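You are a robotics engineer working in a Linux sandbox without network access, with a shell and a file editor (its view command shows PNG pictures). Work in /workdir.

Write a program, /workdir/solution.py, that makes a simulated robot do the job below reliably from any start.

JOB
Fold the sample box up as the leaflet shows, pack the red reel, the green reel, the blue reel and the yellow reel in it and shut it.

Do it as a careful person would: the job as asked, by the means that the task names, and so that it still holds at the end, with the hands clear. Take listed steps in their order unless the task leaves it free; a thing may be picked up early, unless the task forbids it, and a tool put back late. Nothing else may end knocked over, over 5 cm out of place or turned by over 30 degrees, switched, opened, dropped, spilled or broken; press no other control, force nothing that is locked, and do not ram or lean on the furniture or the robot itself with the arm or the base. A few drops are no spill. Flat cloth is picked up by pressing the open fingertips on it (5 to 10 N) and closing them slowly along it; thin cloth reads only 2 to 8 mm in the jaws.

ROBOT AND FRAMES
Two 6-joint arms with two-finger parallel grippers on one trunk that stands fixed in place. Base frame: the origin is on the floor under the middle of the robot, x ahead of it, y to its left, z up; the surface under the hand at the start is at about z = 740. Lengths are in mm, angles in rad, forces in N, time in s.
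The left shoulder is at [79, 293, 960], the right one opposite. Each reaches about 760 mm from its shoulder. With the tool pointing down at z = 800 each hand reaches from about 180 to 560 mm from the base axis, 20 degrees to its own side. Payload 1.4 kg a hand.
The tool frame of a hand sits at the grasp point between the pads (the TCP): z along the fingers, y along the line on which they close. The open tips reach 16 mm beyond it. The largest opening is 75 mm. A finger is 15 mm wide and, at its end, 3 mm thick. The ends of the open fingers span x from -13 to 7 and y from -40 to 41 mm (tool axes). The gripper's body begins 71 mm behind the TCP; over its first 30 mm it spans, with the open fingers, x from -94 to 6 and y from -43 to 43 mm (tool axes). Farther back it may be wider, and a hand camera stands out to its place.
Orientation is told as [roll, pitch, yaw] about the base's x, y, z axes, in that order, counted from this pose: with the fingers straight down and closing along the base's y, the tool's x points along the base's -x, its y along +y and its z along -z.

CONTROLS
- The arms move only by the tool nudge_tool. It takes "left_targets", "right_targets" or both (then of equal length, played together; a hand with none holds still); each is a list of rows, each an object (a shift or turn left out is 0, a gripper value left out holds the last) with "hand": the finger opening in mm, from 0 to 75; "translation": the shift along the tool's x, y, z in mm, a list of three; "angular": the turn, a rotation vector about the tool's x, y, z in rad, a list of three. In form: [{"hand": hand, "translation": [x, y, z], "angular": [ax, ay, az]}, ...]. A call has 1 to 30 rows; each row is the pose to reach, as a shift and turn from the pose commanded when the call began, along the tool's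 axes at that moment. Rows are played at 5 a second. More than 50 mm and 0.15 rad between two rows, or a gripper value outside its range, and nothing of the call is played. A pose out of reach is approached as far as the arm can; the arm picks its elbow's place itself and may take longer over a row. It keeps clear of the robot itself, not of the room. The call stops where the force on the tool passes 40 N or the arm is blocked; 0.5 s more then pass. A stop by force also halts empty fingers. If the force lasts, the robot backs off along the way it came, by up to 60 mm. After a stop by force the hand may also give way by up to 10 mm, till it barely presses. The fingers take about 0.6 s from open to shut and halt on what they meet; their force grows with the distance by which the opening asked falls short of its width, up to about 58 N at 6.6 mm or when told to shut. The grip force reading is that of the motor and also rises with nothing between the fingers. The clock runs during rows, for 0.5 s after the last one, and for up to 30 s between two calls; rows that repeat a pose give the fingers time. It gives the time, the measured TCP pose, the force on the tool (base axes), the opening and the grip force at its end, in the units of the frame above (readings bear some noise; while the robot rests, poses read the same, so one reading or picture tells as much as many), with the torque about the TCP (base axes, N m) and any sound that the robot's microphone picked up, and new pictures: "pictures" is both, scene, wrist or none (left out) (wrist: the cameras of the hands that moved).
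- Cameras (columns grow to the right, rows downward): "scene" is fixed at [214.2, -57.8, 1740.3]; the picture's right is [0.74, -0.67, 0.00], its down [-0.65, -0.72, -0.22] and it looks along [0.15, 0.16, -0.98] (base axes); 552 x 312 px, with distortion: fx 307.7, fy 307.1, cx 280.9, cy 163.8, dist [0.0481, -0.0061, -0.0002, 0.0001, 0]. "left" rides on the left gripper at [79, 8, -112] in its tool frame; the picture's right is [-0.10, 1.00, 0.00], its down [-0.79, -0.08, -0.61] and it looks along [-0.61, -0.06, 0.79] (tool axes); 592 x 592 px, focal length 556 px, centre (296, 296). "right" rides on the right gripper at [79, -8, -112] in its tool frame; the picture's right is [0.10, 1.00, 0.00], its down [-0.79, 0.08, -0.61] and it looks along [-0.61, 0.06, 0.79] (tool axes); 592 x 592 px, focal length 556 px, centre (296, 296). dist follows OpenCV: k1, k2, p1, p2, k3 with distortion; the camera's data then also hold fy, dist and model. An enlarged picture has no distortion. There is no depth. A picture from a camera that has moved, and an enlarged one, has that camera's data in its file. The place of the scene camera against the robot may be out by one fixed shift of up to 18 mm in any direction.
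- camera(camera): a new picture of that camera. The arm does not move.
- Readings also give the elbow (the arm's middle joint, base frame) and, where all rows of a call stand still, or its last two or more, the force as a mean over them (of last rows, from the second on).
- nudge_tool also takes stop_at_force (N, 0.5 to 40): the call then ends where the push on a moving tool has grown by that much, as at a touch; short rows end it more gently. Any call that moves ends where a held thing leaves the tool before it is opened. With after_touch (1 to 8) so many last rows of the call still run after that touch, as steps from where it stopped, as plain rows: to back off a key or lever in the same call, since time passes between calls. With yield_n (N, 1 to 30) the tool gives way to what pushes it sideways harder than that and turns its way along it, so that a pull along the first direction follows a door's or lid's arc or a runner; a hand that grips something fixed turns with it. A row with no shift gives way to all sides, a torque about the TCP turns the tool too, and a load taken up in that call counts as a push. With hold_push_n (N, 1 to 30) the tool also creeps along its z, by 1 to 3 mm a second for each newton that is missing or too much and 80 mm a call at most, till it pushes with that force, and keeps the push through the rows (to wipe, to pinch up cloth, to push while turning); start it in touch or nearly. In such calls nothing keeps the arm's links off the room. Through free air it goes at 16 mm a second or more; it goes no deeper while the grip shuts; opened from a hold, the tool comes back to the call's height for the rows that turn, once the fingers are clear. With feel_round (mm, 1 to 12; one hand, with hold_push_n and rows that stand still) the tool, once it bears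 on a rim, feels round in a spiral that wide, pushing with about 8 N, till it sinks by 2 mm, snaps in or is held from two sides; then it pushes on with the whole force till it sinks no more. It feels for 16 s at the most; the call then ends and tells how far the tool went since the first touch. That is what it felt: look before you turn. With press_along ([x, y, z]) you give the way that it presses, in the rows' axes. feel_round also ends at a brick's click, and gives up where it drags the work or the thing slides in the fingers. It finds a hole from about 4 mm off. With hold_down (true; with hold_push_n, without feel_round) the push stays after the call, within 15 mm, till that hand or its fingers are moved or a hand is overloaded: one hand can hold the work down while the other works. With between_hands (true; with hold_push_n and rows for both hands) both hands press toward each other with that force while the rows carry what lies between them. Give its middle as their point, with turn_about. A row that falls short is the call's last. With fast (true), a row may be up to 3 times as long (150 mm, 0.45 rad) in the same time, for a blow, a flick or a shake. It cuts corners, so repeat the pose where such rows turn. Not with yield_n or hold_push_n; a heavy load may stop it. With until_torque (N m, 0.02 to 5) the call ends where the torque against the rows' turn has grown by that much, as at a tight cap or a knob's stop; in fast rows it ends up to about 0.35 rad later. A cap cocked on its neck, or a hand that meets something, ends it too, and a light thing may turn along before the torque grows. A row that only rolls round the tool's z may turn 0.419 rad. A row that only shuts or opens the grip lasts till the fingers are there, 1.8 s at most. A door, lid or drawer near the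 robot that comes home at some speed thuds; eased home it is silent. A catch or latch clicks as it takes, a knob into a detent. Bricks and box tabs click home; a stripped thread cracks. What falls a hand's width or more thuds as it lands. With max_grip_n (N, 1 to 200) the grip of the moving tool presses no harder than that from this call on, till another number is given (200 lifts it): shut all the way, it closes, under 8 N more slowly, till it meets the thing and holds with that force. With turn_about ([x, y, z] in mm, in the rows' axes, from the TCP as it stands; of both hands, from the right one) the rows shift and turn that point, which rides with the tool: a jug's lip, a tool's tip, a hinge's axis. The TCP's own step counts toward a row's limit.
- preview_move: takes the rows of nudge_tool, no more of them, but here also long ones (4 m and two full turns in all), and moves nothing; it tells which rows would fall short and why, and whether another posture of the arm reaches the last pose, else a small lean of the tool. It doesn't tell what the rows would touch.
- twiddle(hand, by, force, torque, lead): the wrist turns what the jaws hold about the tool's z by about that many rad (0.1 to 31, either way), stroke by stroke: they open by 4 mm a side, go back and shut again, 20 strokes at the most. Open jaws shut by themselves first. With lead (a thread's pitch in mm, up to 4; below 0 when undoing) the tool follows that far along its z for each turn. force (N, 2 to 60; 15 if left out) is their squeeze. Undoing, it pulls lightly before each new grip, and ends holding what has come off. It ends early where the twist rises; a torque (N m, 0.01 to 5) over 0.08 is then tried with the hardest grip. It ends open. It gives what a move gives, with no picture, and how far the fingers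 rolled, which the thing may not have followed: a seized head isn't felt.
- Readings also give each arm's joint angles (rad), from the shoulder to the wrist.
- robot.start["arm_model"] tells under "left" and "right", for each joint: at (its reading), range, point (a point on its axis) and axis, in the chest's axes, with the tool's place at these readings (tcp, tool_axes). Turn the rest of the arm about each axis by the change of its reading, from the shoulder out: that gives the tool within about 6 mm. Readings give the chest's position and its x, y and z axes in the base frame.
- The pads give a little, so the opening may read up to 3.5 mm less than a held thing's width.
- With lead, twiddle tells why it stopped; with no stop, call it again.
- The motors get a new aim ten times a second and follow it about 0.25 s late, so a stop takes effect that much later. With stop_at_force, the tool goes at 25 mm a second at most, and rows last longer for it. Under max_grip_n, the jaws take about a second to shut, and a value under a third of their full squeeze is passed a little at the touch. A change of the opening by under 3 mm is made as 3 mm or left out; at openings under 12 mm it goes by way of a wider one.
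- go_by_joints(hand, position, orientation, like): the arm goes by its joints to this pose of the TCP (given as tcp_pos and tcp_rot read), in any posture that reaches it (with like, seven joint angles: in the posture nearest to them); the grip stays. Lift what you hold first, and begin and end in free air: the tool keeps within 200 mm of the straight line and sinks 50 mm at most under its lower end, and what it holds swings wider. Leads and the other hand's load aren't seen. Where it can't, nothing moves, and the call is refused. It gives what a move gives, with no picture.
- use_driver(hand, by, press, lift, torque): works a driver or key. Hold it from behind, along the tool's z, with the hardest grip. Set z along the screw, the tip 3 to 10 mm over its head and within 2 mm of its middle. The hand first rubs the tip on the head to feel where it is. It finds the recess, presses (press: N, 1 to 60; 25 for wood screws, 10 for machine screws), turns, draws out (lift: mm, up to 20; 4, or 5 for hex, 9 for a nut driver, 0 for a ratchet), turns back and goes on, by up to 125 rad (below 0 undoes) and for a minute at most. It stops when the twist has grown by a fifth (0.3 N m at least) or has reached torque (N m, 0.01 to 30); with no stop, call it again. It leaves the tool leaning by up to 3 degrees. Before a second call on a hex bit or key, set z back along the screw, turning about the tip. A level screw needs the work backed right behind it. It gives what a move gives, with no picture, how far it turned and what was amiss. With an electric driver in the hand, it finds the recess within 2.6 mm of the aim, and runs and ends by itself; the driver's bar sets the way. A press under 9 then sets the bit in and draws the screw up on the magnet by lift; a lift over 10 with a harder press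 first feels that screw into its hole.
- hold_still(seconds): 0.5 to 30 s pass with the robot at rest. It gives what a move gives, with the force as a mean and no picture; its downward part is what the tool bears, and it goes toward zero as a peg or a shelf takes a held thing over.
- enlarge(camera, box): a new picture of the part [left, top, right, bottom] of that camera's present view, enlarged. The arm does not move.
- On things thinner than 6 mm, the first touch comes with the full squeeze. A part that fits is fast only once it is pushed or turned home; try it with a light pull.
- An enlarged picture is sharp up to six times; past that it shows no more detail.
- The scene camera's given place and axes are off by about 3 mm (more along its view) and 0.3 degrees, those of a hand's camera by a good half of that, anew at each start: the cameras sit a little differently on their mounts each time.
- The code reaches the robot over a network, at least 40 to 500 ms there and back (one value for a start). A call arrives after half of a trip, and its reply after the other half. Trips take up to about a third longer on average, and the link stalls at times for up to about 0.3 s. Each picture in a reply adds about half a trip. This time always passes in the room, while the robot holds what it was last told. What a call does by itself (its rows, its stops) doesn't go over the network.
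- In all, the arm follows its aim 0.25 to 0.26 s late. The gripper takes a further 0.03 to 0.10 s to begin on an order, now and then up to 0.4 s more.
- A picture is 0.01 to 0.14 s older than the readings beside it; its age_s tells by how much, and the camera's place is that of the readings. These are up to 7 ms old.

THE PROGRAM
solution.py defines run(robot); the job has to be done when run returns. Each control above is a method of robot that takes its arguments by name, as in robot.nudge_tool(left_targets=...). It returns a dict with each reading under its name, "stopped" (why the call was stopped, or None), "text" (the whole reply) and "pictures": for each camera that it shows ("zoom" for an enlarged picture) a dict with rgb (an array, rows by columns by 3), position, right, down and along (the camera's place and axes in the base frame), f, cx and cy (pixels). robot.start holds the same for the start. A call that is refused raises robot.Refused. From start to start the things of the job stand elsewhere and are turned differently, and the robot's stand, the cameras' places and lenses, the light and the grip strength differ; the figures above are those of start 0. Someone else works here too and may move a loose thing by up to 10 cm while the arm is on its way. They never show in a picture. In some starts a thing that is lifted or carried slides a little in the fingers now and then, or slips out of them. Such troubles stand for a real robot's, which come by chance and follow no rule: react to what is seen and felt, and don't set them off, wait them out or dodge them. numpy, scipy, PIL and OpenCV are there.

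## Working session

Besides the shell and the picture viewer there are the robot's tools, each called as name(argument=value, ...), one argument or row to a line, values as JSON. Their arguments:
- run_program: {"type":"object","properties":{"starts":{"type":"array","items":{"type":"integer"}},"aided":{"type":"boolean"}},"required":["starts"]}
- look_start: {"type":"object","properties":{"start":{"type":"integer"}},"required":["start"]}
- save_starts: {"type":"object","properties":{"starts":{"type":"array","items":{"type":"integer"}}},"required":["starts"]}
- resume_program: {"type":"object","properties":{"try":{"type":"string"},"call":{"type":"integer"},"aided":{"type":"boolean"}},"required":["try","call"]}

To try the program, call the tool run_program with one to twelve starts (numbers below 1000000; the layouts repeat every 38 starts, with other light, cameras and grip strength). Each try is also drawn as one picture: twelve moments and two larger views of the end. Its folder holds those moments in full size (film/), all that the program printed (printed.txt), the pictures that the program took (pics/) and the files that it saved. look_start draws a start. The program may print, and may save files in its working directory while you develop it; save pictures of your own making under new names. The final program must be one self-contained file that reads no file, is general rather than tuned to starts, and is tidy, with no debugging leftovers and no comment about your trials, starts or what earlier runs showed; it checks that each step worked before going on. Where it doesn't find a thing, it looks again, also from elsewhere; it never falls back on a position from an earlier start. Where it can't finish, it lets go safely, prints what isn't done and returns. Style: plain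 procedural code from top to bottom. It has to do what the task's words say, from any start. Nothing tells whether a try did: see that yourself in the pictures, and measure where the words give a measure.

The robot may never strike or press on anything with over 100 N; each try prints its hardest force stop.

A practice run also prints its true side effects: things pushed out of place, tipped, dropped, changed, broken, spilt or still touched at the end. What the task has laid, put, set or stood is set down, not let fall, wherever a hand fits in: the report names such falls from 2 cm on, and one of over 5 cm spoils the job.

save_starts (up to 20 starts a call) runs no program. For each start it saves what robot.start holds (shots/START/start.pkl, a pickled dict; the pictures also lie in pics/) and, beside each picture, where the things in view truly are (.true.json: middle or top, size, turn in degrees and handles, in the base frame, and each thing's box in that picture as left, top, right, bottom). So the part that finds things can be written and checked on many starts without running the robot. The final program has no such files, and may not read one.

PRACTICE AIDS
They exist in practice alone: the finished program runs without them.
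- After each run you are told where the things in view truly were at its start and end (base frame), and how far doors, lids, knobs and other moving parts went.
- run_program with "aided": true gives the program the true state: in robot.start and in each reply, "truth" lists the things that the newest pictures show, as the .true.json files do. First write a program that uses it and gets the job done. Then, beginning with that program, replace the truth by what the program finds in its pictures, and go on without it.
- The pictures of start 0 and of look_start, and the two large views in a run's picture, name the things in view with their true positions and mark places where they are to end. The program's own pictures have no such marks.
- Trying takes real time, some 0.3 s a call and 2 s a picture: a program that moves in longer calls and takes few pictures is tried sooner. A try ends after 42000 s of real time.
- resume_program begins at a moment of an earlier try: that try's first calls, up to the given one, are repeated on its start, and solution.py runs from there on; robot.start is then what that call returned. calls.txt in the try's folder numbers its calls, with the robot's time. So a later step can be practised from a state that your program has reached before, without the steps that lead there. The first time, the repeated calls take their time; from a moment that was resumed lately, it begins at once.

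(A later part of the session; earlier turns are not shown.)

```bash
cd /workdir && ls && wc -l src/* && cat b.sh && cat src/a_arm.py
```

```text
b.sh
ck
dev
gap.sh
go.sh
mk.sh
mont.py
pics
rect.py
runs
shots
solution.py
src
start0
summ.py
  390 src/a_arm.py
  423 src/b_eye.py
  326 src/c_steps.py
  122 src/c_z_front.py
  110 src/c_zy_reels.py
  158 src/c_zz_lid.py
   40 src/d_job.py
    5 src/e0.py
    6 src/e1.py
    7 src/e2.py
   20 src/e3.py
   15 src/e4.py
   32 src/e5.py
    8 src/e6.py
   11 src/e7.py
   11 src/e8.py
   24 src/e9.py
  212 src/y_aid.py
 1920 total
#!/bin/bash
# usage: b.sh experiment [mock start]
cd /workdir; cat src/a_arm.py src/b_eye.py src/c_*.py src/d_job.py src/y_aid.py src/$1.py > solution.py
MOCK=1 python3 dev/mock.py ${2:-18} 2>&1 | grep -v -e "^ *[~^]" -e "^  File" -e Traceback | tail -${3:-8}
"""Folds a roll-front mailer from its flat blank, packs four reels in it and shuts it.

Lengths are in mm.  The box frame has its origin on the table under the middle of the box's
floor, u towards the lid, v to the left and z up.
"""
import re
from types import SimpleNamespace

import cv2
import numpy as np
from scipy.optimize import least_squares, minimize
from scipy.spatial.distance import cdist
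from scipy.spatial.transform import Rotation

TABLE = 740.0
HANDS = ('left', 'right')
SIDE = {'left': 1, 'right': -1}
OTHER = {'left': 'right', 'right': 'left'}
X, Y, UP = np.eye(3)

# What is known at present: the box's place (x, y, heading), the angles of its creases in degrees, the trays and the arms.
now = SimpleNamespace(robot=None, reply=None, sounds='', box=None, first_x=None, folds={}, trays=[], arms={})


class Trouble(Exception):
    """A step did not go as planned."""


# ---------------------------------------------------------------- kinematics

JOINTS = [0, 1, 3, 4, 5, 6]                                  # the joints that move
STIFFNESS = np.array([80, 80, 80, 10, 10, 10.0])             # N m / rad
FRICTION = np.array([4, 13, 11, 10, 8, 8.0]) / 1000          # rad by which a joint trails its aim
PLAY = np.array([2.4, 0, 0, 0, 0, 0]) / 1000                 # backlash behind the encoders, rad
LEAST_ELBOW = .4                                             # a straighter arm misjudges the force on its tool
FLEX = 0.1                                                   # give behind the encoders, as a share of the motor's
# An arm's errors: joint zeros, shift and turn of its foot, shift and turn of its camera.
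ERROR_SPREAD = np.array([.01, .03, .03, .06, .03, .03, 8, 4, 3, .012, .02, .025, 1.3, 1.3, 1.3, .003, .003, .003])


def turn(axis, angle):
    x, y, z = axis
    cross = np.array([[0, -z, y], [z, 0, -x], [-y, x, 0]])
    return np.eye(3) + np.sin(angle) * cross + (1 - np.cos(angle)) * cross @ cross


def matrix(rotvec):
    return Rotation.from_rotvec(rotvec).as_matrix()


def vector(rotation):
    return Rotation.from_matrix(rotation).as_rotvec()


DOWN = np.diag([-1.0, 1.0, -1.0])


def facing(heading, lean=0.0):
    """Tool axes with the camera looking along the heading and the fingers leaning that way."""
    return turn(UP, heading) @ turn(Y, -lean) @ DOWN


def forward(arm, q):
    """Nominal tool position, tool axes and Jacobian at the joint angles q."""
    R, shift, points, axes = np.eye(3), np.zeros(3), [], []
    for point, axis, angle in zip(arm.points, arm.axes, q - arm.zero):
        points.append(R @ point + shift)
        axes.append(R @ axis)
        step = turn(axis, angle)
        shift, R = shift + R @ (point - step @ point), R @ step
    p, axes = R @ arm.tcp + shift, np.array(axes)
    return p, R @ arm.tool, np.vstack([np.cross(axes, p - np.array(points)).T, axes.T])


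def inverse(arm, p, R, q):
    """Joint angles near q that put the tool at a true pose, and how far they miss it."""
    foot, tilt = arm.points[0], matrix(arm.error[9:12])
    p, R = foot + tilt.T @ (p - foot - arm.error[6:9]), tilt.T @ R
    weight = np.array([1, 1, 1, 200, 200, 200.0])
    for _ in range(60):
        at, axes, J = forward(arm, q)
        miss = np.r_[p - at, vector(R @ axes.T)] * weight
        if np.abs(miss).max() < .05:
            break
        J = J * weight[:, None]
        step = np.linalg.solve(J.T @ J + 25 * np.eye(6), J.T @ miss)
        q = q + step * min(1, .4 / np.abs(step).max())
    return q, np.abs(miss).max()


def true_pose(arm, q, error=None):
    """Tool pose at the true joint angles q, with the foot where it really stands."""
    error = arm.error if error is None else error
    p, R, _ = forward(arm, q)
    foot, tilt = arm.points[0], matrix(error[9:12])
    return foot + error[6:9] + tilt @ (p - foot), tilt @ R


def joints_read(hand):
    return np.array(now.reply[hand + '_joint angles'])[JOINTS]


def joints_unflexed(hand):
    """The joint readings, less the give that the encoders do not see."""
    arm, q = now.arms[hand], joints_read(hand)
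    return q - FLEX * (arm.aim - q) - PLAY * arm.trail / FRICTION


def tool_pose(hand):
    arm = now.arms[hand]
    return true_pose(arm, joints_unflexed(hand) + arm.error[:6])


def opening(hand):
    return now.reply[hand + '_opening']


# ---------------------------------------------------------------- motion

def call(control, **arguments):
    try:
        reply = getattr(now.robot, control)(**arguments)
    except now.robot.Refused as refusal:
        raise Trouble(f'{control} was refused: {refusal}')
    if 'left_tcp_pos' in reply:
        now.reply = reply
    now.sounds += ' '.join(line for line in reply['text'].split('\n') if line.startswith('heard'))
    return reply


def way(at, axes, tip=(0, 0, 0), push=(0, 0, 0), jaw=None, rows=None, twist=(0, 0, 0)):
    """A waypoint: the tool point `tip` is to be at `at`, and to give the force `push` and the torque `twist` (N mm)."""
    return dict(at=np.array(at, float), axes=axes, tip=np.array(tip, float), push=np.array(push, float), jaw=jaw, rows=rows,
                twist=np.array(twist, float))


def take_reading(hand):
    """Takes the arm's measured pose for its commanded one, as the robot does after a stop."""
    arm = now.arms[hand]
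    arm.sent = np.array(now.reply[hand + '_tcp_pos']), Rotation.from_euler('xyz', now.reply[hand + '_tcp_rot']).as_matrix() @ DOWN
    arm.aim, arm.trail = joints_read(hand), np.zeros(6)
    arm.q = arm.aim + arm.error[:6]
    arm.goal = way(*true_pose(arm, arm.q))


def anchor(hand):
    """Commands the arm to where it is, so that the next rows start from a known pose."""
    take_reading(hand)
    call('go_by_joints', hand=hand, position=list(now.reply[hand + '_tcp_pos']), orientation=list(now.reply[hand + '_tcp_rot']))


def set_up(robot):
    now.robot, now.reply = robot, robot.start
    chest = np.array(robot.start['chest position'])
    for hand in HANDS:
        model = robot.start['arm_model'][hand]
        axes = np.array(model['axis'])[JOINTS]
        now.arms[hand] = SimpleNamespace(
            zero=np.array(model['at'])[JOINTS], limits=np.array(model['range'])[JOINTS],
            points=np.array(model['point'])[JOINTS] + chest, axes=axes / np.linalg.norm(axes, axis=1)[:, None],
            tcp=np.array(model['tcp']) + chest, tool=Rotation.from_matrix(np.array(model['tool_axes']).T).as_matrix(),
            error=np.zeros(18), load_from=None)
        now.arms[hand].limits[2, 0] = LEAST_ELBOW
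        anchor(hand)


def between(start, end, step, angle, least=1):
    """Poses from just after `start` up to `end`, at most a step and an angle apart."""
    swing = vector(start[1].T @ end[1])
    n = int(max(least, np.ceil(np.linalg.norm(end[0] - start[0]) / step), np.ceil(np.linalg.norm(swing) / angle)))
    return [(start[0] + (end[0] - start[0]) * i / n, start[1] @ matrix(swing * i / n)) for i in range(1, n + 1)]


def filled_in(hand, ways, step):
    """One waypoint for each row of the path through `ways`."""
    last, rows = now.arms[hand].goal, []
    for w in ways:
        if w['jaw'] is None:
            w = dict(w, jaw=last['jaw'])
        jaw = opening(hand) if last['jaw'] is None else last['jaw']
        start = last['at'] + last['axes'] @ (w['tip'] - last['tip']), last['axes']
        poses = between(start, (w['at'], w['axes']), step, .11, w['rows'] or max(1, np.linalg.norm(w['push'] - last['push']) // 6))
        for i, (at, axes) in enumerate(poses, 1):
            share = i / len(poses)
            push, twist = (last[key] + (w[key] - last[key]) * share for key in ('push', 'twist'))
            rows.append(way(at, axes, w['tip'], push, None if w['jaw'] is None else jaw + (w['jaw'] - jaw) * share, twist=twist))
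        last = w
    return rows


def leaning(arm, w, q, lowest, highest):
    """Joint angles within bounds that bring the tool's point to a waypoint, and whether a slight lean is enough for that."""
    def miss(q):
        p, R = true_pose(arm, q)
        return np.r_[p + R @ w['tip'] - w['at'], 15 * vector(R @ w['axes'].T)]

    fit = least_squares(miss, np.clip(q, lowest + .001, highest - .001), bounds=(lowest, highest))
    return fit.x, np.linalg.norm(fit.fun) < 3.5


def aims(hand, rows):
    """For each row the joints' aim, led by their friction and by the give that its push needs."""
    arm = now.arms[hand]
    q, trail, out = arm.q, arm.trail, []
    for row in rows:
        reached, miss = inverse(arm, row['at'] - row['axes'] @ row['tip'], row['axes'], q)
        q, trail = reached, np.clip(trail + 3 * (reached - q), -FRICTION, FRICTION)
        _, R, J = forward(arm, q)
        torque = J.T @ np.r_[row['push'], np.cross(R @ row['tip'], row['push']) + row['twist']] / 1000
        lead = (1 + FLEX) * (trail + torque / STIFFNESS) + PLAY * trail / FRICTION - arm.error[:6]
        lowest, highest = (arm.limits + [.01, -.01]).T - lead
        possible = miss < 1 and (lowest < q).all() and (q < highest).all()
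        if not possible:
            q, possible = leaning(arm, row, q, lowest, highest)
        out.append(SimpleNamespace(q=q, trail=trail, aim=q + lead, goal=row, possible=possible, pose=forward(arm, q + lead)[:2]))
    return out


def move(step=30, settle=1, options=None, **paths):
    """Moves the named hands through their waypoints together."""
    rows = {hand: filled_in(hand, ways if isinstance(ways, list) else [ways], step) for hand, ways in paths.items()}
    count = max(map(len, rows.values())) + settle
    plans = {hand: aims(hand, r + r[-1:] * (count - len(r))) for hand, r in rows.items()}
    for hand, plan in plans.items():
        for row in plan:
            if not row.possible:
                raise Trouble(f'the {hand} hand cannot reach {row.goal["at"].round()}')
    while count:
        count -= play({hand: plan[-count:] for hand, plan in plans.items()}, options or {})


def play(plans, options):
    """Sends as much of the plans as one call takes, and tells how many of their rows are done."""
    targets, numbers, poses = {hand: [] for hand in plans}, [], {hand: now.arms[hand].sent for hand in plans}
    for number, rows in enumerate(zip(*plans.values())):
        parts = max(len(between(poses[hand], row.pose, 48, .145)) for hand, row in zip(plans, rows))
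        if len(numbers) + parts > 30:
            break
        numbers += [number] * parts
        for hand, row in zip(plans, rows):
            start, axes = now.arms[hand].sent
            jaw = {} if row.goal['jaw'] is None else {'hand': float(np.clip(row.goal['jaw'], 0, 75))}
            targets[hand] += [dict(jaw, translation=(axes.T @ (p - start)).tolist(), angular=vector(axes.T @ R).tolist())
                              for p, R in between(poses[hand], row.pose, 48, .145, parts)]
            poses[hand] = row.pose
    reply = call('nudge_tool', **{hand + '_targets': rows for hand, rows in targets.items()}, **options)
    if reply['stopped'] or 'out of reach' in reply['text']:
        idle = {hand: now.arms[hand].goal for hand in HANDS if hand not in plans}
        for hand in HANDS:
            (take_reading if reply['stopped'] else anchor)(hand)
        slipped = re.search(r'row (\d+) \((\w+) hand\): the held thing left', reply['text'])
        if not slipped or not targets[slipped[2]][int(slipped[1]) - 1].get('hand'):
            raise Trouble(f"a move was cut short: {reply['stopped'] or 'out of reach'}")
        if idle:                                             # the open fingers only brushed something: carry on
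            move(**idle)
        return numbers[int(slipped[1]) - 1]
    for hand, plan in plans.items():
        arm, row = now.arms[hand], plan[numbers[-1]]
        arm.sent, arm.q, arm.trail, arm.aim, arm.goal = row.pose, row.q, row.trail, row.aim, row.goal
    return numbers[-1] + 1


def lag(hand):
    """How far the tool's point is from its waypoint."""
    w = now.arms[hand].goal
    p, R = tool_pose(hand)
    return w['at'] - p - R @ w['tip']


def needed_push(hand, most):
    """The push that takes up most of the hand's lag."""
    arm = now.arms[hand]
    _, R, J = forward(arm, arm.q)
    J = J[:3] + np.cross(J[3:].T, R @ arm.goal['tip']).T
    push = arm.goal['push'] + .7 * np.linalg.solve(J * (1 + FLEX) / STIFFNESS @ J.T / 1000, lag(hand))
    return push * min(1, most / np.linalg.norm(push))


def travel(hand, goal, height=885):
    """Waypoints up, across in joint space and down to the goal."""
    arm = now.arms[hand]
    ends = []
    for w in arm.goal, goal:
        p = w['at'] - w['axes'] @ w['tip']
        ends.append((np.array([p[0], p[1], max(p[2], height)]), w['axes']))
    lowest, highest = (arm.limits + [.04, -.04]).T + arm.error[:6]
    start, end = inverse(arm, *ends[0], arm.q)[0], posture(hand, *ends[1])
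    ways = []
    for q in np.linspace(start, end, int(np.abs(end - start).max() / .15) + 2):
        p, R = true_pose(arm, q)
        q = inverse(arm, np.maximum(p, [-np.inf, -np.inf, height]), R, q)[0]
        ways.append(way(*true_pose(arm, np.clip(q, lowest, highest))))
    ways[-1]['jaw'] = goal['jaw']
    return ways + [goal]


def posture(hand, p, R):
    """The elbow-up joint angles for a pose, with the wrist rolled the short way."""
    arm = now.arms[hand]
    reach = p - arm.points[0]
    azimuth = np.arctan2(reach[1], reach[0])
    heading = np.arctan2(-R[0, 1], R[1, 1])
    roll = (heading - azimuth + np.pi) % (2 * np.pi) - np.pi
    sense = np.sign(arm.axes[0][2])
    return inverse(arm, p, R, np.array([sense * azimuth, .6, 1.7, 1, 1.57, -sense * roll]))[0]


def in_reach(hand, w, margin=.04):
    arm, p = now.arms[hand], w['at'] - w['axes'] @ w['tip']
    q, miss = inverse(arm, p, w['axes'], posture(hand, p, w['axes']))
    q = q - arm.error[:6]
    return miss < 1 and np.minimum(q - arm.limits[:, 0], arm.limits[:, 1] - q).min() > margin


def park(*hands):
    for hand in hands:
        move(**{hand: travel(hand, way([250, SIDE[hand] * 300, 930], facing(0), jaw=75))})


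def raised(w, height):
    return dict(w, at=w['at'] + UP * height)


def stay(hand, push):
    """The waypoint where a hand has really got to."""
    w = now.arms[hand].goal
    return dict(w, at=w['at'] - lag(hand), push=np.array(push, float), twist=np.zeros(3), rows=3)


def grip(hand, w, force):
    """Shuts the fingers at a waypoint and tells the opening that is left."""
    now.arms[hand].goal['jaw'] = 0
    move(settle=2, options=dict(max_grip_n=force), **{hand: dict(w, jaw=0, rows=5)})
    return opening(hand)


def lift_off(hand, height=70):
    w = now.arms[hand].goal
    move(**{hand: [way(w['at'], w['axes'], w['tip']), way(w['at'] + UP * height, w['axes'], w['tip'])]})


def work(hand, ways, holder=None, most=16, down=None, least=None):
    """Takes a hand through waypoints with whatever push they need, while the holder takes that push up."""
    held = holder and now.arms[holder].goal
    for w in ways:
        push = needed_push(hand, most)
        if least is not None:
            push = push + least * max(0, 1 - push @ least / (least @ least))
        paths = {hand: dict(w, push=push if down is None else np.r_[push[:2], -down])}
        if holder:
            level = paths[hand]['push'] * [1, 1, 0] * .7
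            paths[holder] = dict(held, push=held['push'] * UP - level, twist=-np.cross(w['at'] - held['at'], level) * UP)
        move(**paths)


def ease_off(hand, ways, holder):
    """Takes a hand back through waypoints while its push dies away."""
    push, held = now.arms[hand].goal['push'], now.arms[holder].goal
    move(**{hand: [dict(w, push=push * max(0, 1 - 2 * i / len(ways))) for i, w in enumerate(ways, 1)],
            holder: dict(held, push=held['push'] * UP, twist=np.zeros(3), rows=len(ways) // 2)})


def let_go():
    """Takes both hands off whatever they were at, and parks them; what they carry goes back to where it came from."""
    for hand in HANDS:
        origin, now.arms[hand].load_from = now.arms[hand].load_from, None
        if origin and opening(hand) > 40:
            move(step=15, **{hand: travel(hand, raised(origin, 70), 835) + [origin]})
        eased = dict(stay(hand, (0, 0, 0)), jaw=None)
        move(options=dict(max_grip_n=200), **{hand: [eased, dict(eased, jaw=min(75, opening(hand) + 20))]})
    for hand in sorted(HANDS, key=lambda hand: -tool_pose(hand)[0][2]):
        p, R = tool_pose(hand)
        for back, up in (25, 60), (25, 30), (0, 30), (25, 0):
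            ways = [way(p - R[:, 2] * back, R), way(p - R[:, 2] * back + UP * up, R)]
            if p[2] < 915 and all(row.possible for row in aims(hand, filled_in(hand, ways, 12))):
                move(step=12, **{hand: ways})
                break
        anchor(hand)
        park(hand)


def in_box(u, v, z):
    """A point of the box frame in the base frame."""
    return turn(UP, now.box[2]) @ [u, v, z] + [now.box[0], now.box[1], TABLE]


def with_box(axes):
    """Axes or a direction of the box frame in the base frame."""
    return turn(UP, now.box[2]) @ axes
```

```bash
cd /workdir && cat src/b_eye.py
```

```text
# ---------------------------------------------------------------- the blank

CARD = 2.8


def both_sides(cuts):
    return cuts + [[(u, -v) for u, v in reversed(cut)] for cut in cuts]


# Panel: its parent, the ends of its crease and its cut edges (card on the left hand).
PANELS = {
    'base': (None, [], both_sides([[(-67, 26.3), (-67, 62.7), (-62.1, 62.7), (-62.1, 26.3), (-67, 26.3)]])),
    'front': ('base', [(-71.6, -81.8), (-71.6, 81.8)], both_sides([[(-76, 81.8), (-119, 81.8)]])),
    'top': ('front', [(-119.7, -78.2), (-119.7, 78.2)], both_sides([[(-120, 78.2), (-126, 78.2)]])),
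    'inner': ('top', [(-126.4, -78.2), (-126.4, 78.2)],
              both_sides([[(-127, 78.2), (-170.7, 75.3), (-170.7, 61), (-173.9, 59.5), (-173.9, 28.5), (-170.7, 27), (-170.7, 0)]])),
    'back': ('base', [(71.5, 80.8), (71.5, -80.8)], both_sides([[(119, 80.8), (72, 80.8)]])),
    'lid': ('back', [(119.6, 76.9), (119.6, -76.9)], both_sides([[(250.7, 76.8), (244, 76.8)]])),
    'tuck': ('lid', [(250.7, 71.5), (250.7, -71.5)], both_sides([[(290.2, 0), (290.2, 60.3), (251, 71.5)]])),
    'left side': ('base', [(-68.2, 81.5), (68.2, 81.5)], [[(67.7, 128.1), (-67.7, 128.1)]]),
    'left front ear': ('left side', [(-68.2, 83.9), (-68.2, 126.4)],
                       [[(-68.5, 126.4), (-107, 126.4), (-127, 116.2), (-127, 83.9), (-68.5, 83.9)]]),
    'left back ear': ('left side', [(68.2, 126.4), (68.2, 84.1)],
                      [[(68.5, 84.1), (122.6, 84.1), (122.6, 117), (103.5, 126.4), (68.5, 126.4)]]),
    'left wing': ('lid', [(125, 76.9), (243.5, 76.9)],
                  [[(243.5, 77.5), (229, 115.8), (168.5, 115.8), (155, 108.5), (139.5, 98), (131, 90), (126.5, 83), (125, 77.5)]]),
}
PANELS.update({name.replace('left', 'right'): (parent.replace('left', 'right'), both_sides([crease])[1], both_sides(cuts)[1:])
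               for name, (parent, crease, cuts) in PANELS.items() if 'left' in name})


def panel_pose(name, folds):
    """Turn and shift that take a panel's middle plane from the flat blank to its folded place."""
    parent, crease, _ = PANELS[name]
    if parent is None:
        return np.eye(3), UP * CARD / 2
    R, shift = panel_pose(parent, folds)
    hinge, end = np.array([(*point, 0) for point in crease])
    fold = turn(np.sign(end - hinge), np.radians(folds.get(name, 0)))
    return R @ fold, shift + R @ (hinge - fold @ hinge)


def lies_flat(name, folds):
    return name is None or abs(folds.get(name, 0)) < 3 and lies_flat(PANELS[name][0], folds)


def hangs_on(name, creases):
    return name is not None and (name in creases or hangs_on(PANELS[name][0], creases))


def panel_shape(name):
    """The convex outline of a panel in the flat blank."""
    creases = [crease for other, (parent, crease, _) in PANELS.items() if name in (other, parent)]
    return cv2.convexHull(np.float32(sum(creases + PANELS[name][2], [])))[:, 0]


def flat_edges(cuts, step=3):
    """Points along edges on the upper face of the flat blank, and the edges' outward normals."""
    points, along = [], []
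    for cut in cuts:
        for a, b in zip(cut, cut[1:]):
            a, b = np.array([*a, CARD]), np.array([*b, CARD])
            length = np.linalg.norm(b - a)
            n = max(1, int(length / step))
            points += [a + (b - a) * (i + .5) / n for i in range(n)]
            along += [(b - a) / length] * n
    return np.array(points), np.cross(along, UP)


def placed(points, box):
    return points @ turn(UP, box[2]).T + [box[0], box[1], TABLE]


# ---------------------------------------------------------------- pictures

REDNESS = np.float32([1, -1.45, .45])                        # of log colours; tells card from wood in any light


def shoot(hand):
    """A hand camera's picture, with what is needed to tell where it was taken from."""
    view = dict(call('camera', camera=hand)['pictures'][hand], hand=hand, q=joints_unflexed(hand), jaw=opening(hand))
    p, R, _ = forward(now.arms[hand], joints_read(hand))
    axes = Rotation.from_matrix(np.column_stack([view['right'], view['down'], view['along']])).as_matrix()
    view['mount'] = R.T @ (view['position'] - p), R.T @ axes
    return view


def camera_pose(view, error=None):
    arm = now.arms[view['hand']]
    error = arm.error if error is None else error
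    p, R = true_pose(arm, view['q'] + error[:6], error)
    return p + R @ (view['mount'][0] + error[12:15]), R @ matrix(error[15:18]) @ view['mount'][1]


def project(view, pose, points):
    d = (points - pose[0]) @ pose[1]
    return view['f'] * d[..., :2] / np.maximum(d[..., 2:], 1) + [view['cx'] - .5, view['cy'] - .5]


def past_fingers(view):
    """The mask of what a hand camera sees past its own gripper."""
    mask, gap = np.ones(np.shape(view['rgb'])[:2], np.uint8), view['jaw'] / 2
    parts = [[(x, s * y, z) for xs, ys, z in (((7, -8), (gap, gap + 3), 16), ((7, -80), (gap, gap + 27), -60)) for x in xs for y in ys]
             for s in (1, -1)] + [[(x, y, z) for x in (7, -94) for y in (-65, 65) for z in (-62, -100)]]
    for part in parts:
        cv2.fillConvexPoly(mask, cv2.convexHull(project(view, view['mount'], np.array(part)).round().astype(np.int32)), 0)
    return cv2.erode(mask, np.ones((9, 9)))


def edge_maps(view, blur):
    """Slopes of brightness and of hue, where the picture shows card or table top, and that mask."""
    rgb = np.asarray(view['rgb']).astype(np.float32)
    bright = np.log(cv2.GaussianBlur(rgb, (0, 0), blur) + 8)[..., 1]
    hue = np.log(cv2.GaussianBlur(rgb, (0, 0), max(blur, 1.5)) + 8) @ REDNESS
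    r, g, b = cv2.split(cv2.GaussianBlur(rgb, (0, 0), 1))
    warm = ((r > 1.15 * b) & (g > 25) & (r > .98 * g)).astype(np.uint8)
    warm = cv2.morphologyEx(warm, cv2.MORPH_CLOSE, cv2.getStructuringElement(cv2.MORPH_ELLIPSE, (19, 19)))
    warm = cv2.erode(warm * past_fingers(view), np.ones((7, 7)), borderValue=0).astype(np.float32)
    slopes = [cv2.Sobel(image, cv2.CV_32F, dx, 1 - dx) * gain / 8 * warm
              for image, gain in ((bright, blur / .03), (hue, max(blur, 1.5) / .012)) for dx in (1, 0)]
    return np.stack(slopes, -1), warm


def pixel_edges(view, pose, points, normals):
    """Edge points in the picture, and their outward normals there."""
    pixels = project(view, pose, points)
    along = project(view, pose, points + np.cross(UP, normals)) - pixels
    across = np.stack([along[:, 1], -along[:, 0]], -1) / (np.linalg.norm(along, axis=1, keepdims=True) + 1e-9)
    return pixels, across * np.sign(((project(view, pose, points + normals) - pixels) * across).sum(1))[:, None]


def edge_score(slopes, across):
    bright = -(slopes[..., 0] * across[..., 0] + slopes[..., 1] * across[..., 1])
    hue = -(slopes[..., 2] * across[..., 0] + slopes[..., 3] * across[..., 1])
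    return bright / (1 + np.abs(bright) / 2) + .6 * hue / (1 + np.abs(hue))


def sample(image, pixels):
    return cv2.remap(image, pixels[..., 0].astype(np.float32), pixels[..., 1].astype(np.float32), cv2.INTER_LINEAR)


# ---------------------------------------------------------------- calibration

BOX_SPREAD = np.array([15, 15, .05])
# Where a left hand's camera studies the blank from: u, v, z, heading, lean and sideways roll.
STUDY = [(-10, 30, 120, 0, 0, 0), (0, 130, 110, -1.5, 0, 0), (120, 110, 80, -1.5, .2, 0), (60, -20, 70, 0, .2, -.55),
         (10, 90, 70, -.3, .1, .45), (20, -30, 110, .7, .1, 0), (30, 120, 100, -2.2, .1, 0)]


def nudged(pose, change):
    return pose[0] + change[:3], pose[1] @ matrix(change[3:])


def coarse_match(view, pose, points, normals, span):
    """The camera pose, turned so that the blank's outline falls best on the picture's edges."""
    slopes, _ = edge_maps(view, 2.5)
    height, width = slopes.shape[:2]
    dx, dy = (grid.reshape(-1, 1) for grid in np.meshgrid(*[np.arange(-span, span + 1, 3)] * 2))
    best = -np.inf, pose
    for roll in np.radians(np.arange(-6, 6.1, 1.5)):
        rolled = nudged(pose, np.array([0, 0, 0, 0, 0, roll]))
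        pixels, across = pixel_edges(view, rolled, points[::2], normals[::2])
        x, y = ((pixels - [view['cx'], view['cy']]) / view['f']).T.clip(-1, 1)
        columns = (pixels[:, 0] + dx * (1 + x * x) + dy * x * y + .5).clip(0, width - 1).astype(int)
        rows = (pixels[:, 1] + dy * (1 + y * y) + dx * x * y + .5).clip(0, height - 1).astype(int)
        scores = edge_score(slopes[rows, columns], across).sum(1)
        k = scores.argmax()
        if scores[k] > best[0]:
            best = scores[k], nudged(rolled, np.array([0, 0, 0, dy[k, 0], -dx[k, 0], 0]) / view['f'])
    return best[1]


def match_outline(view, span):
    """Pairs the flat blank's edge points with edges in the picture; None if too few of them agree."""
    outline, normals = flat_edges(cut for *_, cuts in PANELS.values() for cut in cuts)
    points, normals = placed(outline, now.box), normals @ turn(UP, now.box[2]).T
    start = coarse_match(view, camera_pose(view), points, normals, span)
    change, spread = np.zeros(6), np.array([10, 10, 10, .05, .05, .05])
    maps = {blur: edge_maps(view, blur) for blur in (1, 2)}
    for reach in 14, 10, 7, 5, 3, 2.5:
        slopes, warm = maps[2 if reach > 6 else 1]
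        pixels, across = pixel_edges(view, nudged(start, change), points, normals)
        offsets = np.arange(-reach, reach + .01, .5)
        scores = edge_score(sample(slopes, pixels[:, None] + offsets[:, None] * across[:, None]), across[:, None])
        k = (scores * (1 - .3 * (offsets / reach) ** 2)).argmax(1)
        strength, seen = scores.max(1).clip(0, 1), sample(warm, pixels[:, None])[:, 0] > .9
        use = seen & (strength > .35) & (k > 0) & (k < len(offsets) - 1)
        if use.sum() < 30:
            return None
        match = SimpleNamespace(view=view, points=outline[use], across=across[use], weight=strength[use],
                                pixels=(pixels + offsets[k, None] * across)[use])
        change = least_squares(lambda c: np.r_[misfit(match, nudged(start, c), now.box), c / spread], change,
                               loss='soft_l1' if reach > 6 else 'cauchy', f_scale=reach / 4, x_scale=spread).x
    agree = (np.abs(misfit(match, nudged(start, change), now.box) / match.weight) < 1.5).sum()
    return match if agree > 50 and agree > .6 * seen.sum() else None


def misfit(match, pose, box):
    pixels = project(match.view, pose, placed(match.points, box))
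    return ((pixels - match.pixels) * match.across).sum(1) * match.weight


def set_error(arm, error):
    arm.q, arm.error = arm.q + error[:6] - arm.error[:6], error
    arm.goal = way(*true_pose(arm, arm.q), jaw=arm.goal['jaw'])


def fit_errors(matches, box):
    """Fits both arms' errors and the blank's place to all the pictures of the blank; tells by how many pixels each misses."""
    spread = np.r_[ERROR_SPREAD, ERROR_SPREAD, BOX_SPREAD]

    def residuals(x):
        errors = {'left': x[:18], 'right': x[18:36]}
        return np.concatenate([misfit(m, camera_pose(m.view, errors[m.view['hand']]), box + x[36:]) for m in matches] + [x / spread * 3])

    def loss(z):
        soft = np.arange(len(z)) < len(z) - len(spread)
        root = np.where(soft, np.sqrt(1 + z), 1)
        return np.array([np.where(soft, 2 * (root - 1), z), 1 / root, np.where(soft, -.5 / root ** 3, 0)])

    start = np.r_[now.arms['left'].error, now.arms['right'].error, now.box - box]
    x = least_squares(residuals, start, loss=loss, f_scale=1.5, x_scale=spread, ftol=1e-4).x
    now.box = box + x[36:]
    set_error(now.arms['left'], x[:18])
    set_error(now.arms['right'], x[18:36])
    return [float(np.median(np.abs(misfit(m, camera_pose(m.view), now.box) / m.weight))) for m in matches]


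def calibrate(least):
    """Looks at the flat blank from at least so many sides with each hand and fits the arms' errors to that."""
    matches, box = [], now.box
    for hand in HANDS:
        s, own = SIDE[hand], []
        for u, v, z, heading, lean, roll in STUDY:
            ways = (way(in_box(u - back, s * v, z), with_box(turn(X, s * roll) @ facing(s * heading, lean + back / 300)), jaw=75)
                    for back in (0, 40, 80))
            w = next((w for w in ways if in_reach(hand, w, .07)), None)
            if w:
                move(settle=2, **{hand: travel(hand, w, 800)})
                match = match_outline(shoot(hand), 60 if own else 120)
                if match:
                    own.append(match)
                    misses = fit_errors(matches + own, box)
        park(hand)
        if len(own) < least or max(misses) > 3.5:
            for arm in now.arms.values():
                set_error(arm, np.zeros(18))
            raise Trouble('the pictures of the blank do not agree')
        matches += own


# ---------------------------------------------------------------- finding the box

ANGLES = np.arange(0, 116)


def panels_without(creases):
    """The panels that can be seen and do not hang on the named creases."""
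    hidden = ['inner', 'left front ear', 'right front ear'] * ('inner' in now.folds)
    return [name for name in PANELS if not hangs_on(name, [*creases, *hidden]) and not (hidden and name == 'base')]


def in_sight(points, eye, folds):
    """Which points of the box frame no panel hides from the eye."""
    free = points[:, 2] > -1
    for name in PANELS:
        R, shift = panel_pose(name, folds)
        start, ray = (points - shift) @ R, (eye - points) @ R
        share = -start[:, 2] / np.where(np.abs(ray[:, 2]) < 1e-6, 1e-6, ray[:, 2])
        hit, shape = (start + share[:, None] * ray)[:, None, :2], panel_shape(name)
        side, to = np.roll(shape, -1, 0) - shape, hit - shape
        inside = (side[:, 0] * to[..., 1] - side[:, 1] * to[..., 0] > 0).all(1)
        free &= ~(inside & (share > .02) & (share < 1) & (np.abs(start[:, 2]) > CARD / 2))
    return free


def seen_edges(view, names, folds, creased=()):
    """The panels' cut edges and some creases, as far as a view should show them: points, directions and whether they lie on the table."""
    parts = []
    for name in names:
        (R, shift), flat = panel_pose(name, folds), lies_flat(name, folds)
        points, normals = flat_edges(PANELS[name][2] + [PANELS[name][1]] * (name in creased))
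        points[:, 2] = CARD / 2 * flat
        parts.append(np.column_stack([points @ R.T + shift, np.cross(UP, normals) @ R.T, np.full(len(points), flat)]))
    edges = np.concatenate(parts)
    eye = (view['pose'][0] - in_box(0, 0, 0)) @ turn(UP, now.box[2])
    return edges[in_sight(edges[:, :3], eye, folds)]


def study(hand):
    """A hand camera's picture with its maps of edges, one coarse and one fine."""
    view = shoot(hand)
    view['pose'], view['maps'] = camera_pose(view), []
    slopes, warm = edge_maps(view, 1)
    gx, gy = slopes[..., 0::2], slopes[..., 1::2]
    for blur in 3, 1.2:
        bands = [cv2.GaussianBlur(product.sum(2), (0, 0), blur + 2) for product in (gx * gx, 2 * gx * gy, gy * gy)]
        view['maps'].append((edge_maps(view, blur)[0], np.dstack(bands + [warm])))
    return view


def likeness(view, level, edges, box):
    """For each edge point how well the picture bears it out, from -1 to 1; 0 where it cannot tell."""
    start, end = (project(view, view['pose'], placed(edges[:, :3] + edges[:, 3:6] * k, box)) for k in (0, 1))
    along = end - start
    length = np.linalg.norm(along, axis=1)
    x, y = -along[:, 1] / (length + 1e-9), along[:, 0] / (length + 1e-9)
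    slopes, bands = (sample(image, start[:, None])[:, 0] for image in view['maps'][level])
    band = np.sqrt((bands[:, 0] * x * x + bands[:, 1] * x * y + bands[:, 2] * y * y).clip(0))
    score = np.where(edges[:, 6], edge_score(slopes, np.stack([x, y], -1)) / 1.6, band / (band + 1.2))
    return (score.clip(-.2, 1) - .3) * (bands[:, 3] > .9) * (length / 2).clip(0, 1)


def place_box(view, names, reach=27):
    """Fits the box's place to the edges of the named panels; tells whether they were found."""
    edges, spread = seen_edges(view, names, now.folds), np.array([reach, reach, reach / 150])
    middle = edges[:, :2].mean(0)

    def moved(change):
        heading = now.box[2] + change[2]
        return np.r_[(in_box(*middle, 0) - turn(UP, heading) @ [*middle, 0])[:2] + change[:2], heading]

    def cost(share, level):
        return 2 * share @ share - likeness(view, level, edges, moved(share * spread)).sum()

    grid = np.stack(np.meshgrid(*[np.linspace(-1, 1, 2 * int(reach / n) + 1) for n in (2.2, 2.2, 3.3)]), -1).reshape(-1, 3)
    share = min(grid, key=lambda share: cost(share, 0))
    for level in 0, 1:
        simplex = share + np.r_[np.zeros((1, 3)), np.eye(3) / reach]
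        share = minimize(cost, share, (level,), 'Nelder-Mead', options=dict(initial_simplex=simplex, xatol=.005, fatol=.01)).x
    scores = likeness(view, 1, edges, moved(share * spread))
    for telling in np.abs(edges[:, 3]) < .8, np.abs(edges[:, 4]) < .8:
        if (scores[telling] > 0).sum() < max(10, .55 * (scores[telling] != 0).sum()):
            return False
    now.box = view['box'] = moved(share * spread)
    return True


def support(views, names, angles, creased=()):
    """How well the pictures bear out the named panels' edges with some creases at these angles; edges that overlap count once."""
    total = 0
    for view in views:
        edges = seen_edges(view, names, {**now.folds, **angles}, creased) * [1, 1, 1, 1, 1, 1, 0]
        pixels = project(view, view['pose'], placed(edges[:, :3], view['box']))
        crowd = np.exp(-cdist(pixels, pixels, 'sqeuclidean') / 18).sum(1)
        total += (likeness(view, 1, edges, view['box']) / crowd).sum()
    return total


def read_creases(views, creases):
    """Sets the creases to the angles that fit the pictures best; tells whether all of them were found."""
    for i, name in enumerate(creases):
        names = panels_without([crease for crease in creases[i + 1:] if hangs_on(crease, [name])])
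        scores = np.array([support(views, names, {name: angle}) for angle in ANGLES])
        best = np.argmax(scores - .03 * np.abs(ANGLES - now.folds.get(name, 0)))
        if scores[best] < np.median(scores) + 3:
            return False
        now.folds[name] = float(ANGLES[best])
    return True


def card_map(view, xs, ys):
    """The table as the scene camera sees it, x along the rows: by how much each spot is redder than those round it."""
    axes = np.array([view['right'], view['down'], view['along']])
    d = (np.stack(np.meshgrid(xs, ys, TABLE + CARD, indexing='ij'), -1)[:, :, 0] - view['position']) @ axes.T
    flat = d[..., :2] / d[..., 2:]
    square, (k1, k2) = (flat ** 2).sum(2, keepdims=True), view.get('dist', (0, 0))[:2]
    pixels = flat * (1 + k1 * square + k2 * square ** 2) * view['f'] + [view['cx'] - .5, view['cy'] - .5]
    rgb = cv2.GaussianBlur(sample(np.float32(view['rgb']), pixels), (0, 0), 1)
    r, g, b = cv2.split(rgb)
    warm = cv2.erode(np.float32((r > 1.2 * b) & (r > g) & (g > 25) & (r < 250)), np.ones((3, 3)))
    hue = np.log(rgb + 8) @ REDNESS
    around = cv2.GaussianBlur(hue * warm, (0, 0), 12) / (cv2.GaussianBlur(warm, (0, 0), 12) + 1e-6)
    return np.clip((hue - around) / .015, -1, 1) * warm


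def silhouette(eye, heading, step, half):
    """The outline of the box on the table, seen from the eye: positive just inside and negative just outside."""
    mask = np.zeros((2 * half + 1, 2 * half + 1), np.float32)
    for name in PANELS:
        R, shift = panel_pose(name, now.folds)
        rays = (panel_shape(name) @ R[:, :2].T + shift) @ turn(UP, heading).T - eye
        shadow = (eye + rays * (CARD - eye[2]) / rays[:, 2:])[:, 1::-1]
        cv2.fillConvexPoly(mask, np.int32(np.round(shadow / step + half)), 1)
    mask = cv2.morphologyEx(mask, cv2.MORPH_CLOSE, np.ones((3, 3)))
    return mask - cv2.GaussianBlur(mask, (0, 0), 6)


def locate():
    """Finds the box to within a few centimetres with the scene camera."""
    view, step, half = call('camera', camera='scene')['pictures']['scene'], 2.5, 130
    xs, ys = np.arange(180 - half * step, 580 + half * step, step), np.arange(-220 - half * step, 220 + half * step, step)
    card, found = card_map(view, xs, ys), []
    for heading in np.radians(np.arange(-60, 60, 1.5)):
        model = silhouette(view['position'] - [380, 0, TABLE], heading, step, half)
        _, score, _, (column, row) = cv2.minMaxLoc(cv2.matchTemplate(card, model, cv2.TM_CCORR))
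        found.append((score, xs[row + half], ys[column + half], heading))
    now.box = np.array(max(found)[1:])


def look_at(hand, point, distance, heading=0, lean=0):
    """Aims a hand's camera at a point, leaning no more than asked unless the arm needs it."""
    ways = [way(point, facing(heading, lean + more), (-35, 0, distance), jaw=75) for more in np.arange(0, .8, .05)]
    move(settle=2, **{hand: travel(hand, next((w for w in ways if in_reach(hand, w, .08)), ways[-1]), 850)})


def survey(hand, look, *creases, read=None):
    """Updates the box's place and the angles of the named creases; a look is a point (u, v), a distance, a heading and a lean."""
    u, v, distance, heading, *lean = look
    views = []
    for swing, farther in (.45, 0), (-.45, 0), (0, 25), (None, 25), (.3, 50), (-.3, 50):
        if swing is None and not views:
            park(hand)
            locate()
        look_at(hand, in_box(u, v, 0), distance + farther, now.box[2] + heading - SIDE[hand] * (swing or 0), *lean)
        view = study(hand)
        if place_box(view, panels_without(creases)):
            views = [earlier for earlier in views if np.linalg.norm((earlier['box'] - now.box) * [1, 1, 100]) < 6] + [view]
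            if len(views) > 1 and (read or read_creases)(views, creases):
                now.box = np.mean([view['box'] for view in views], axis=0)
                return views
    raise Trouble('the box is not as it should be')
```

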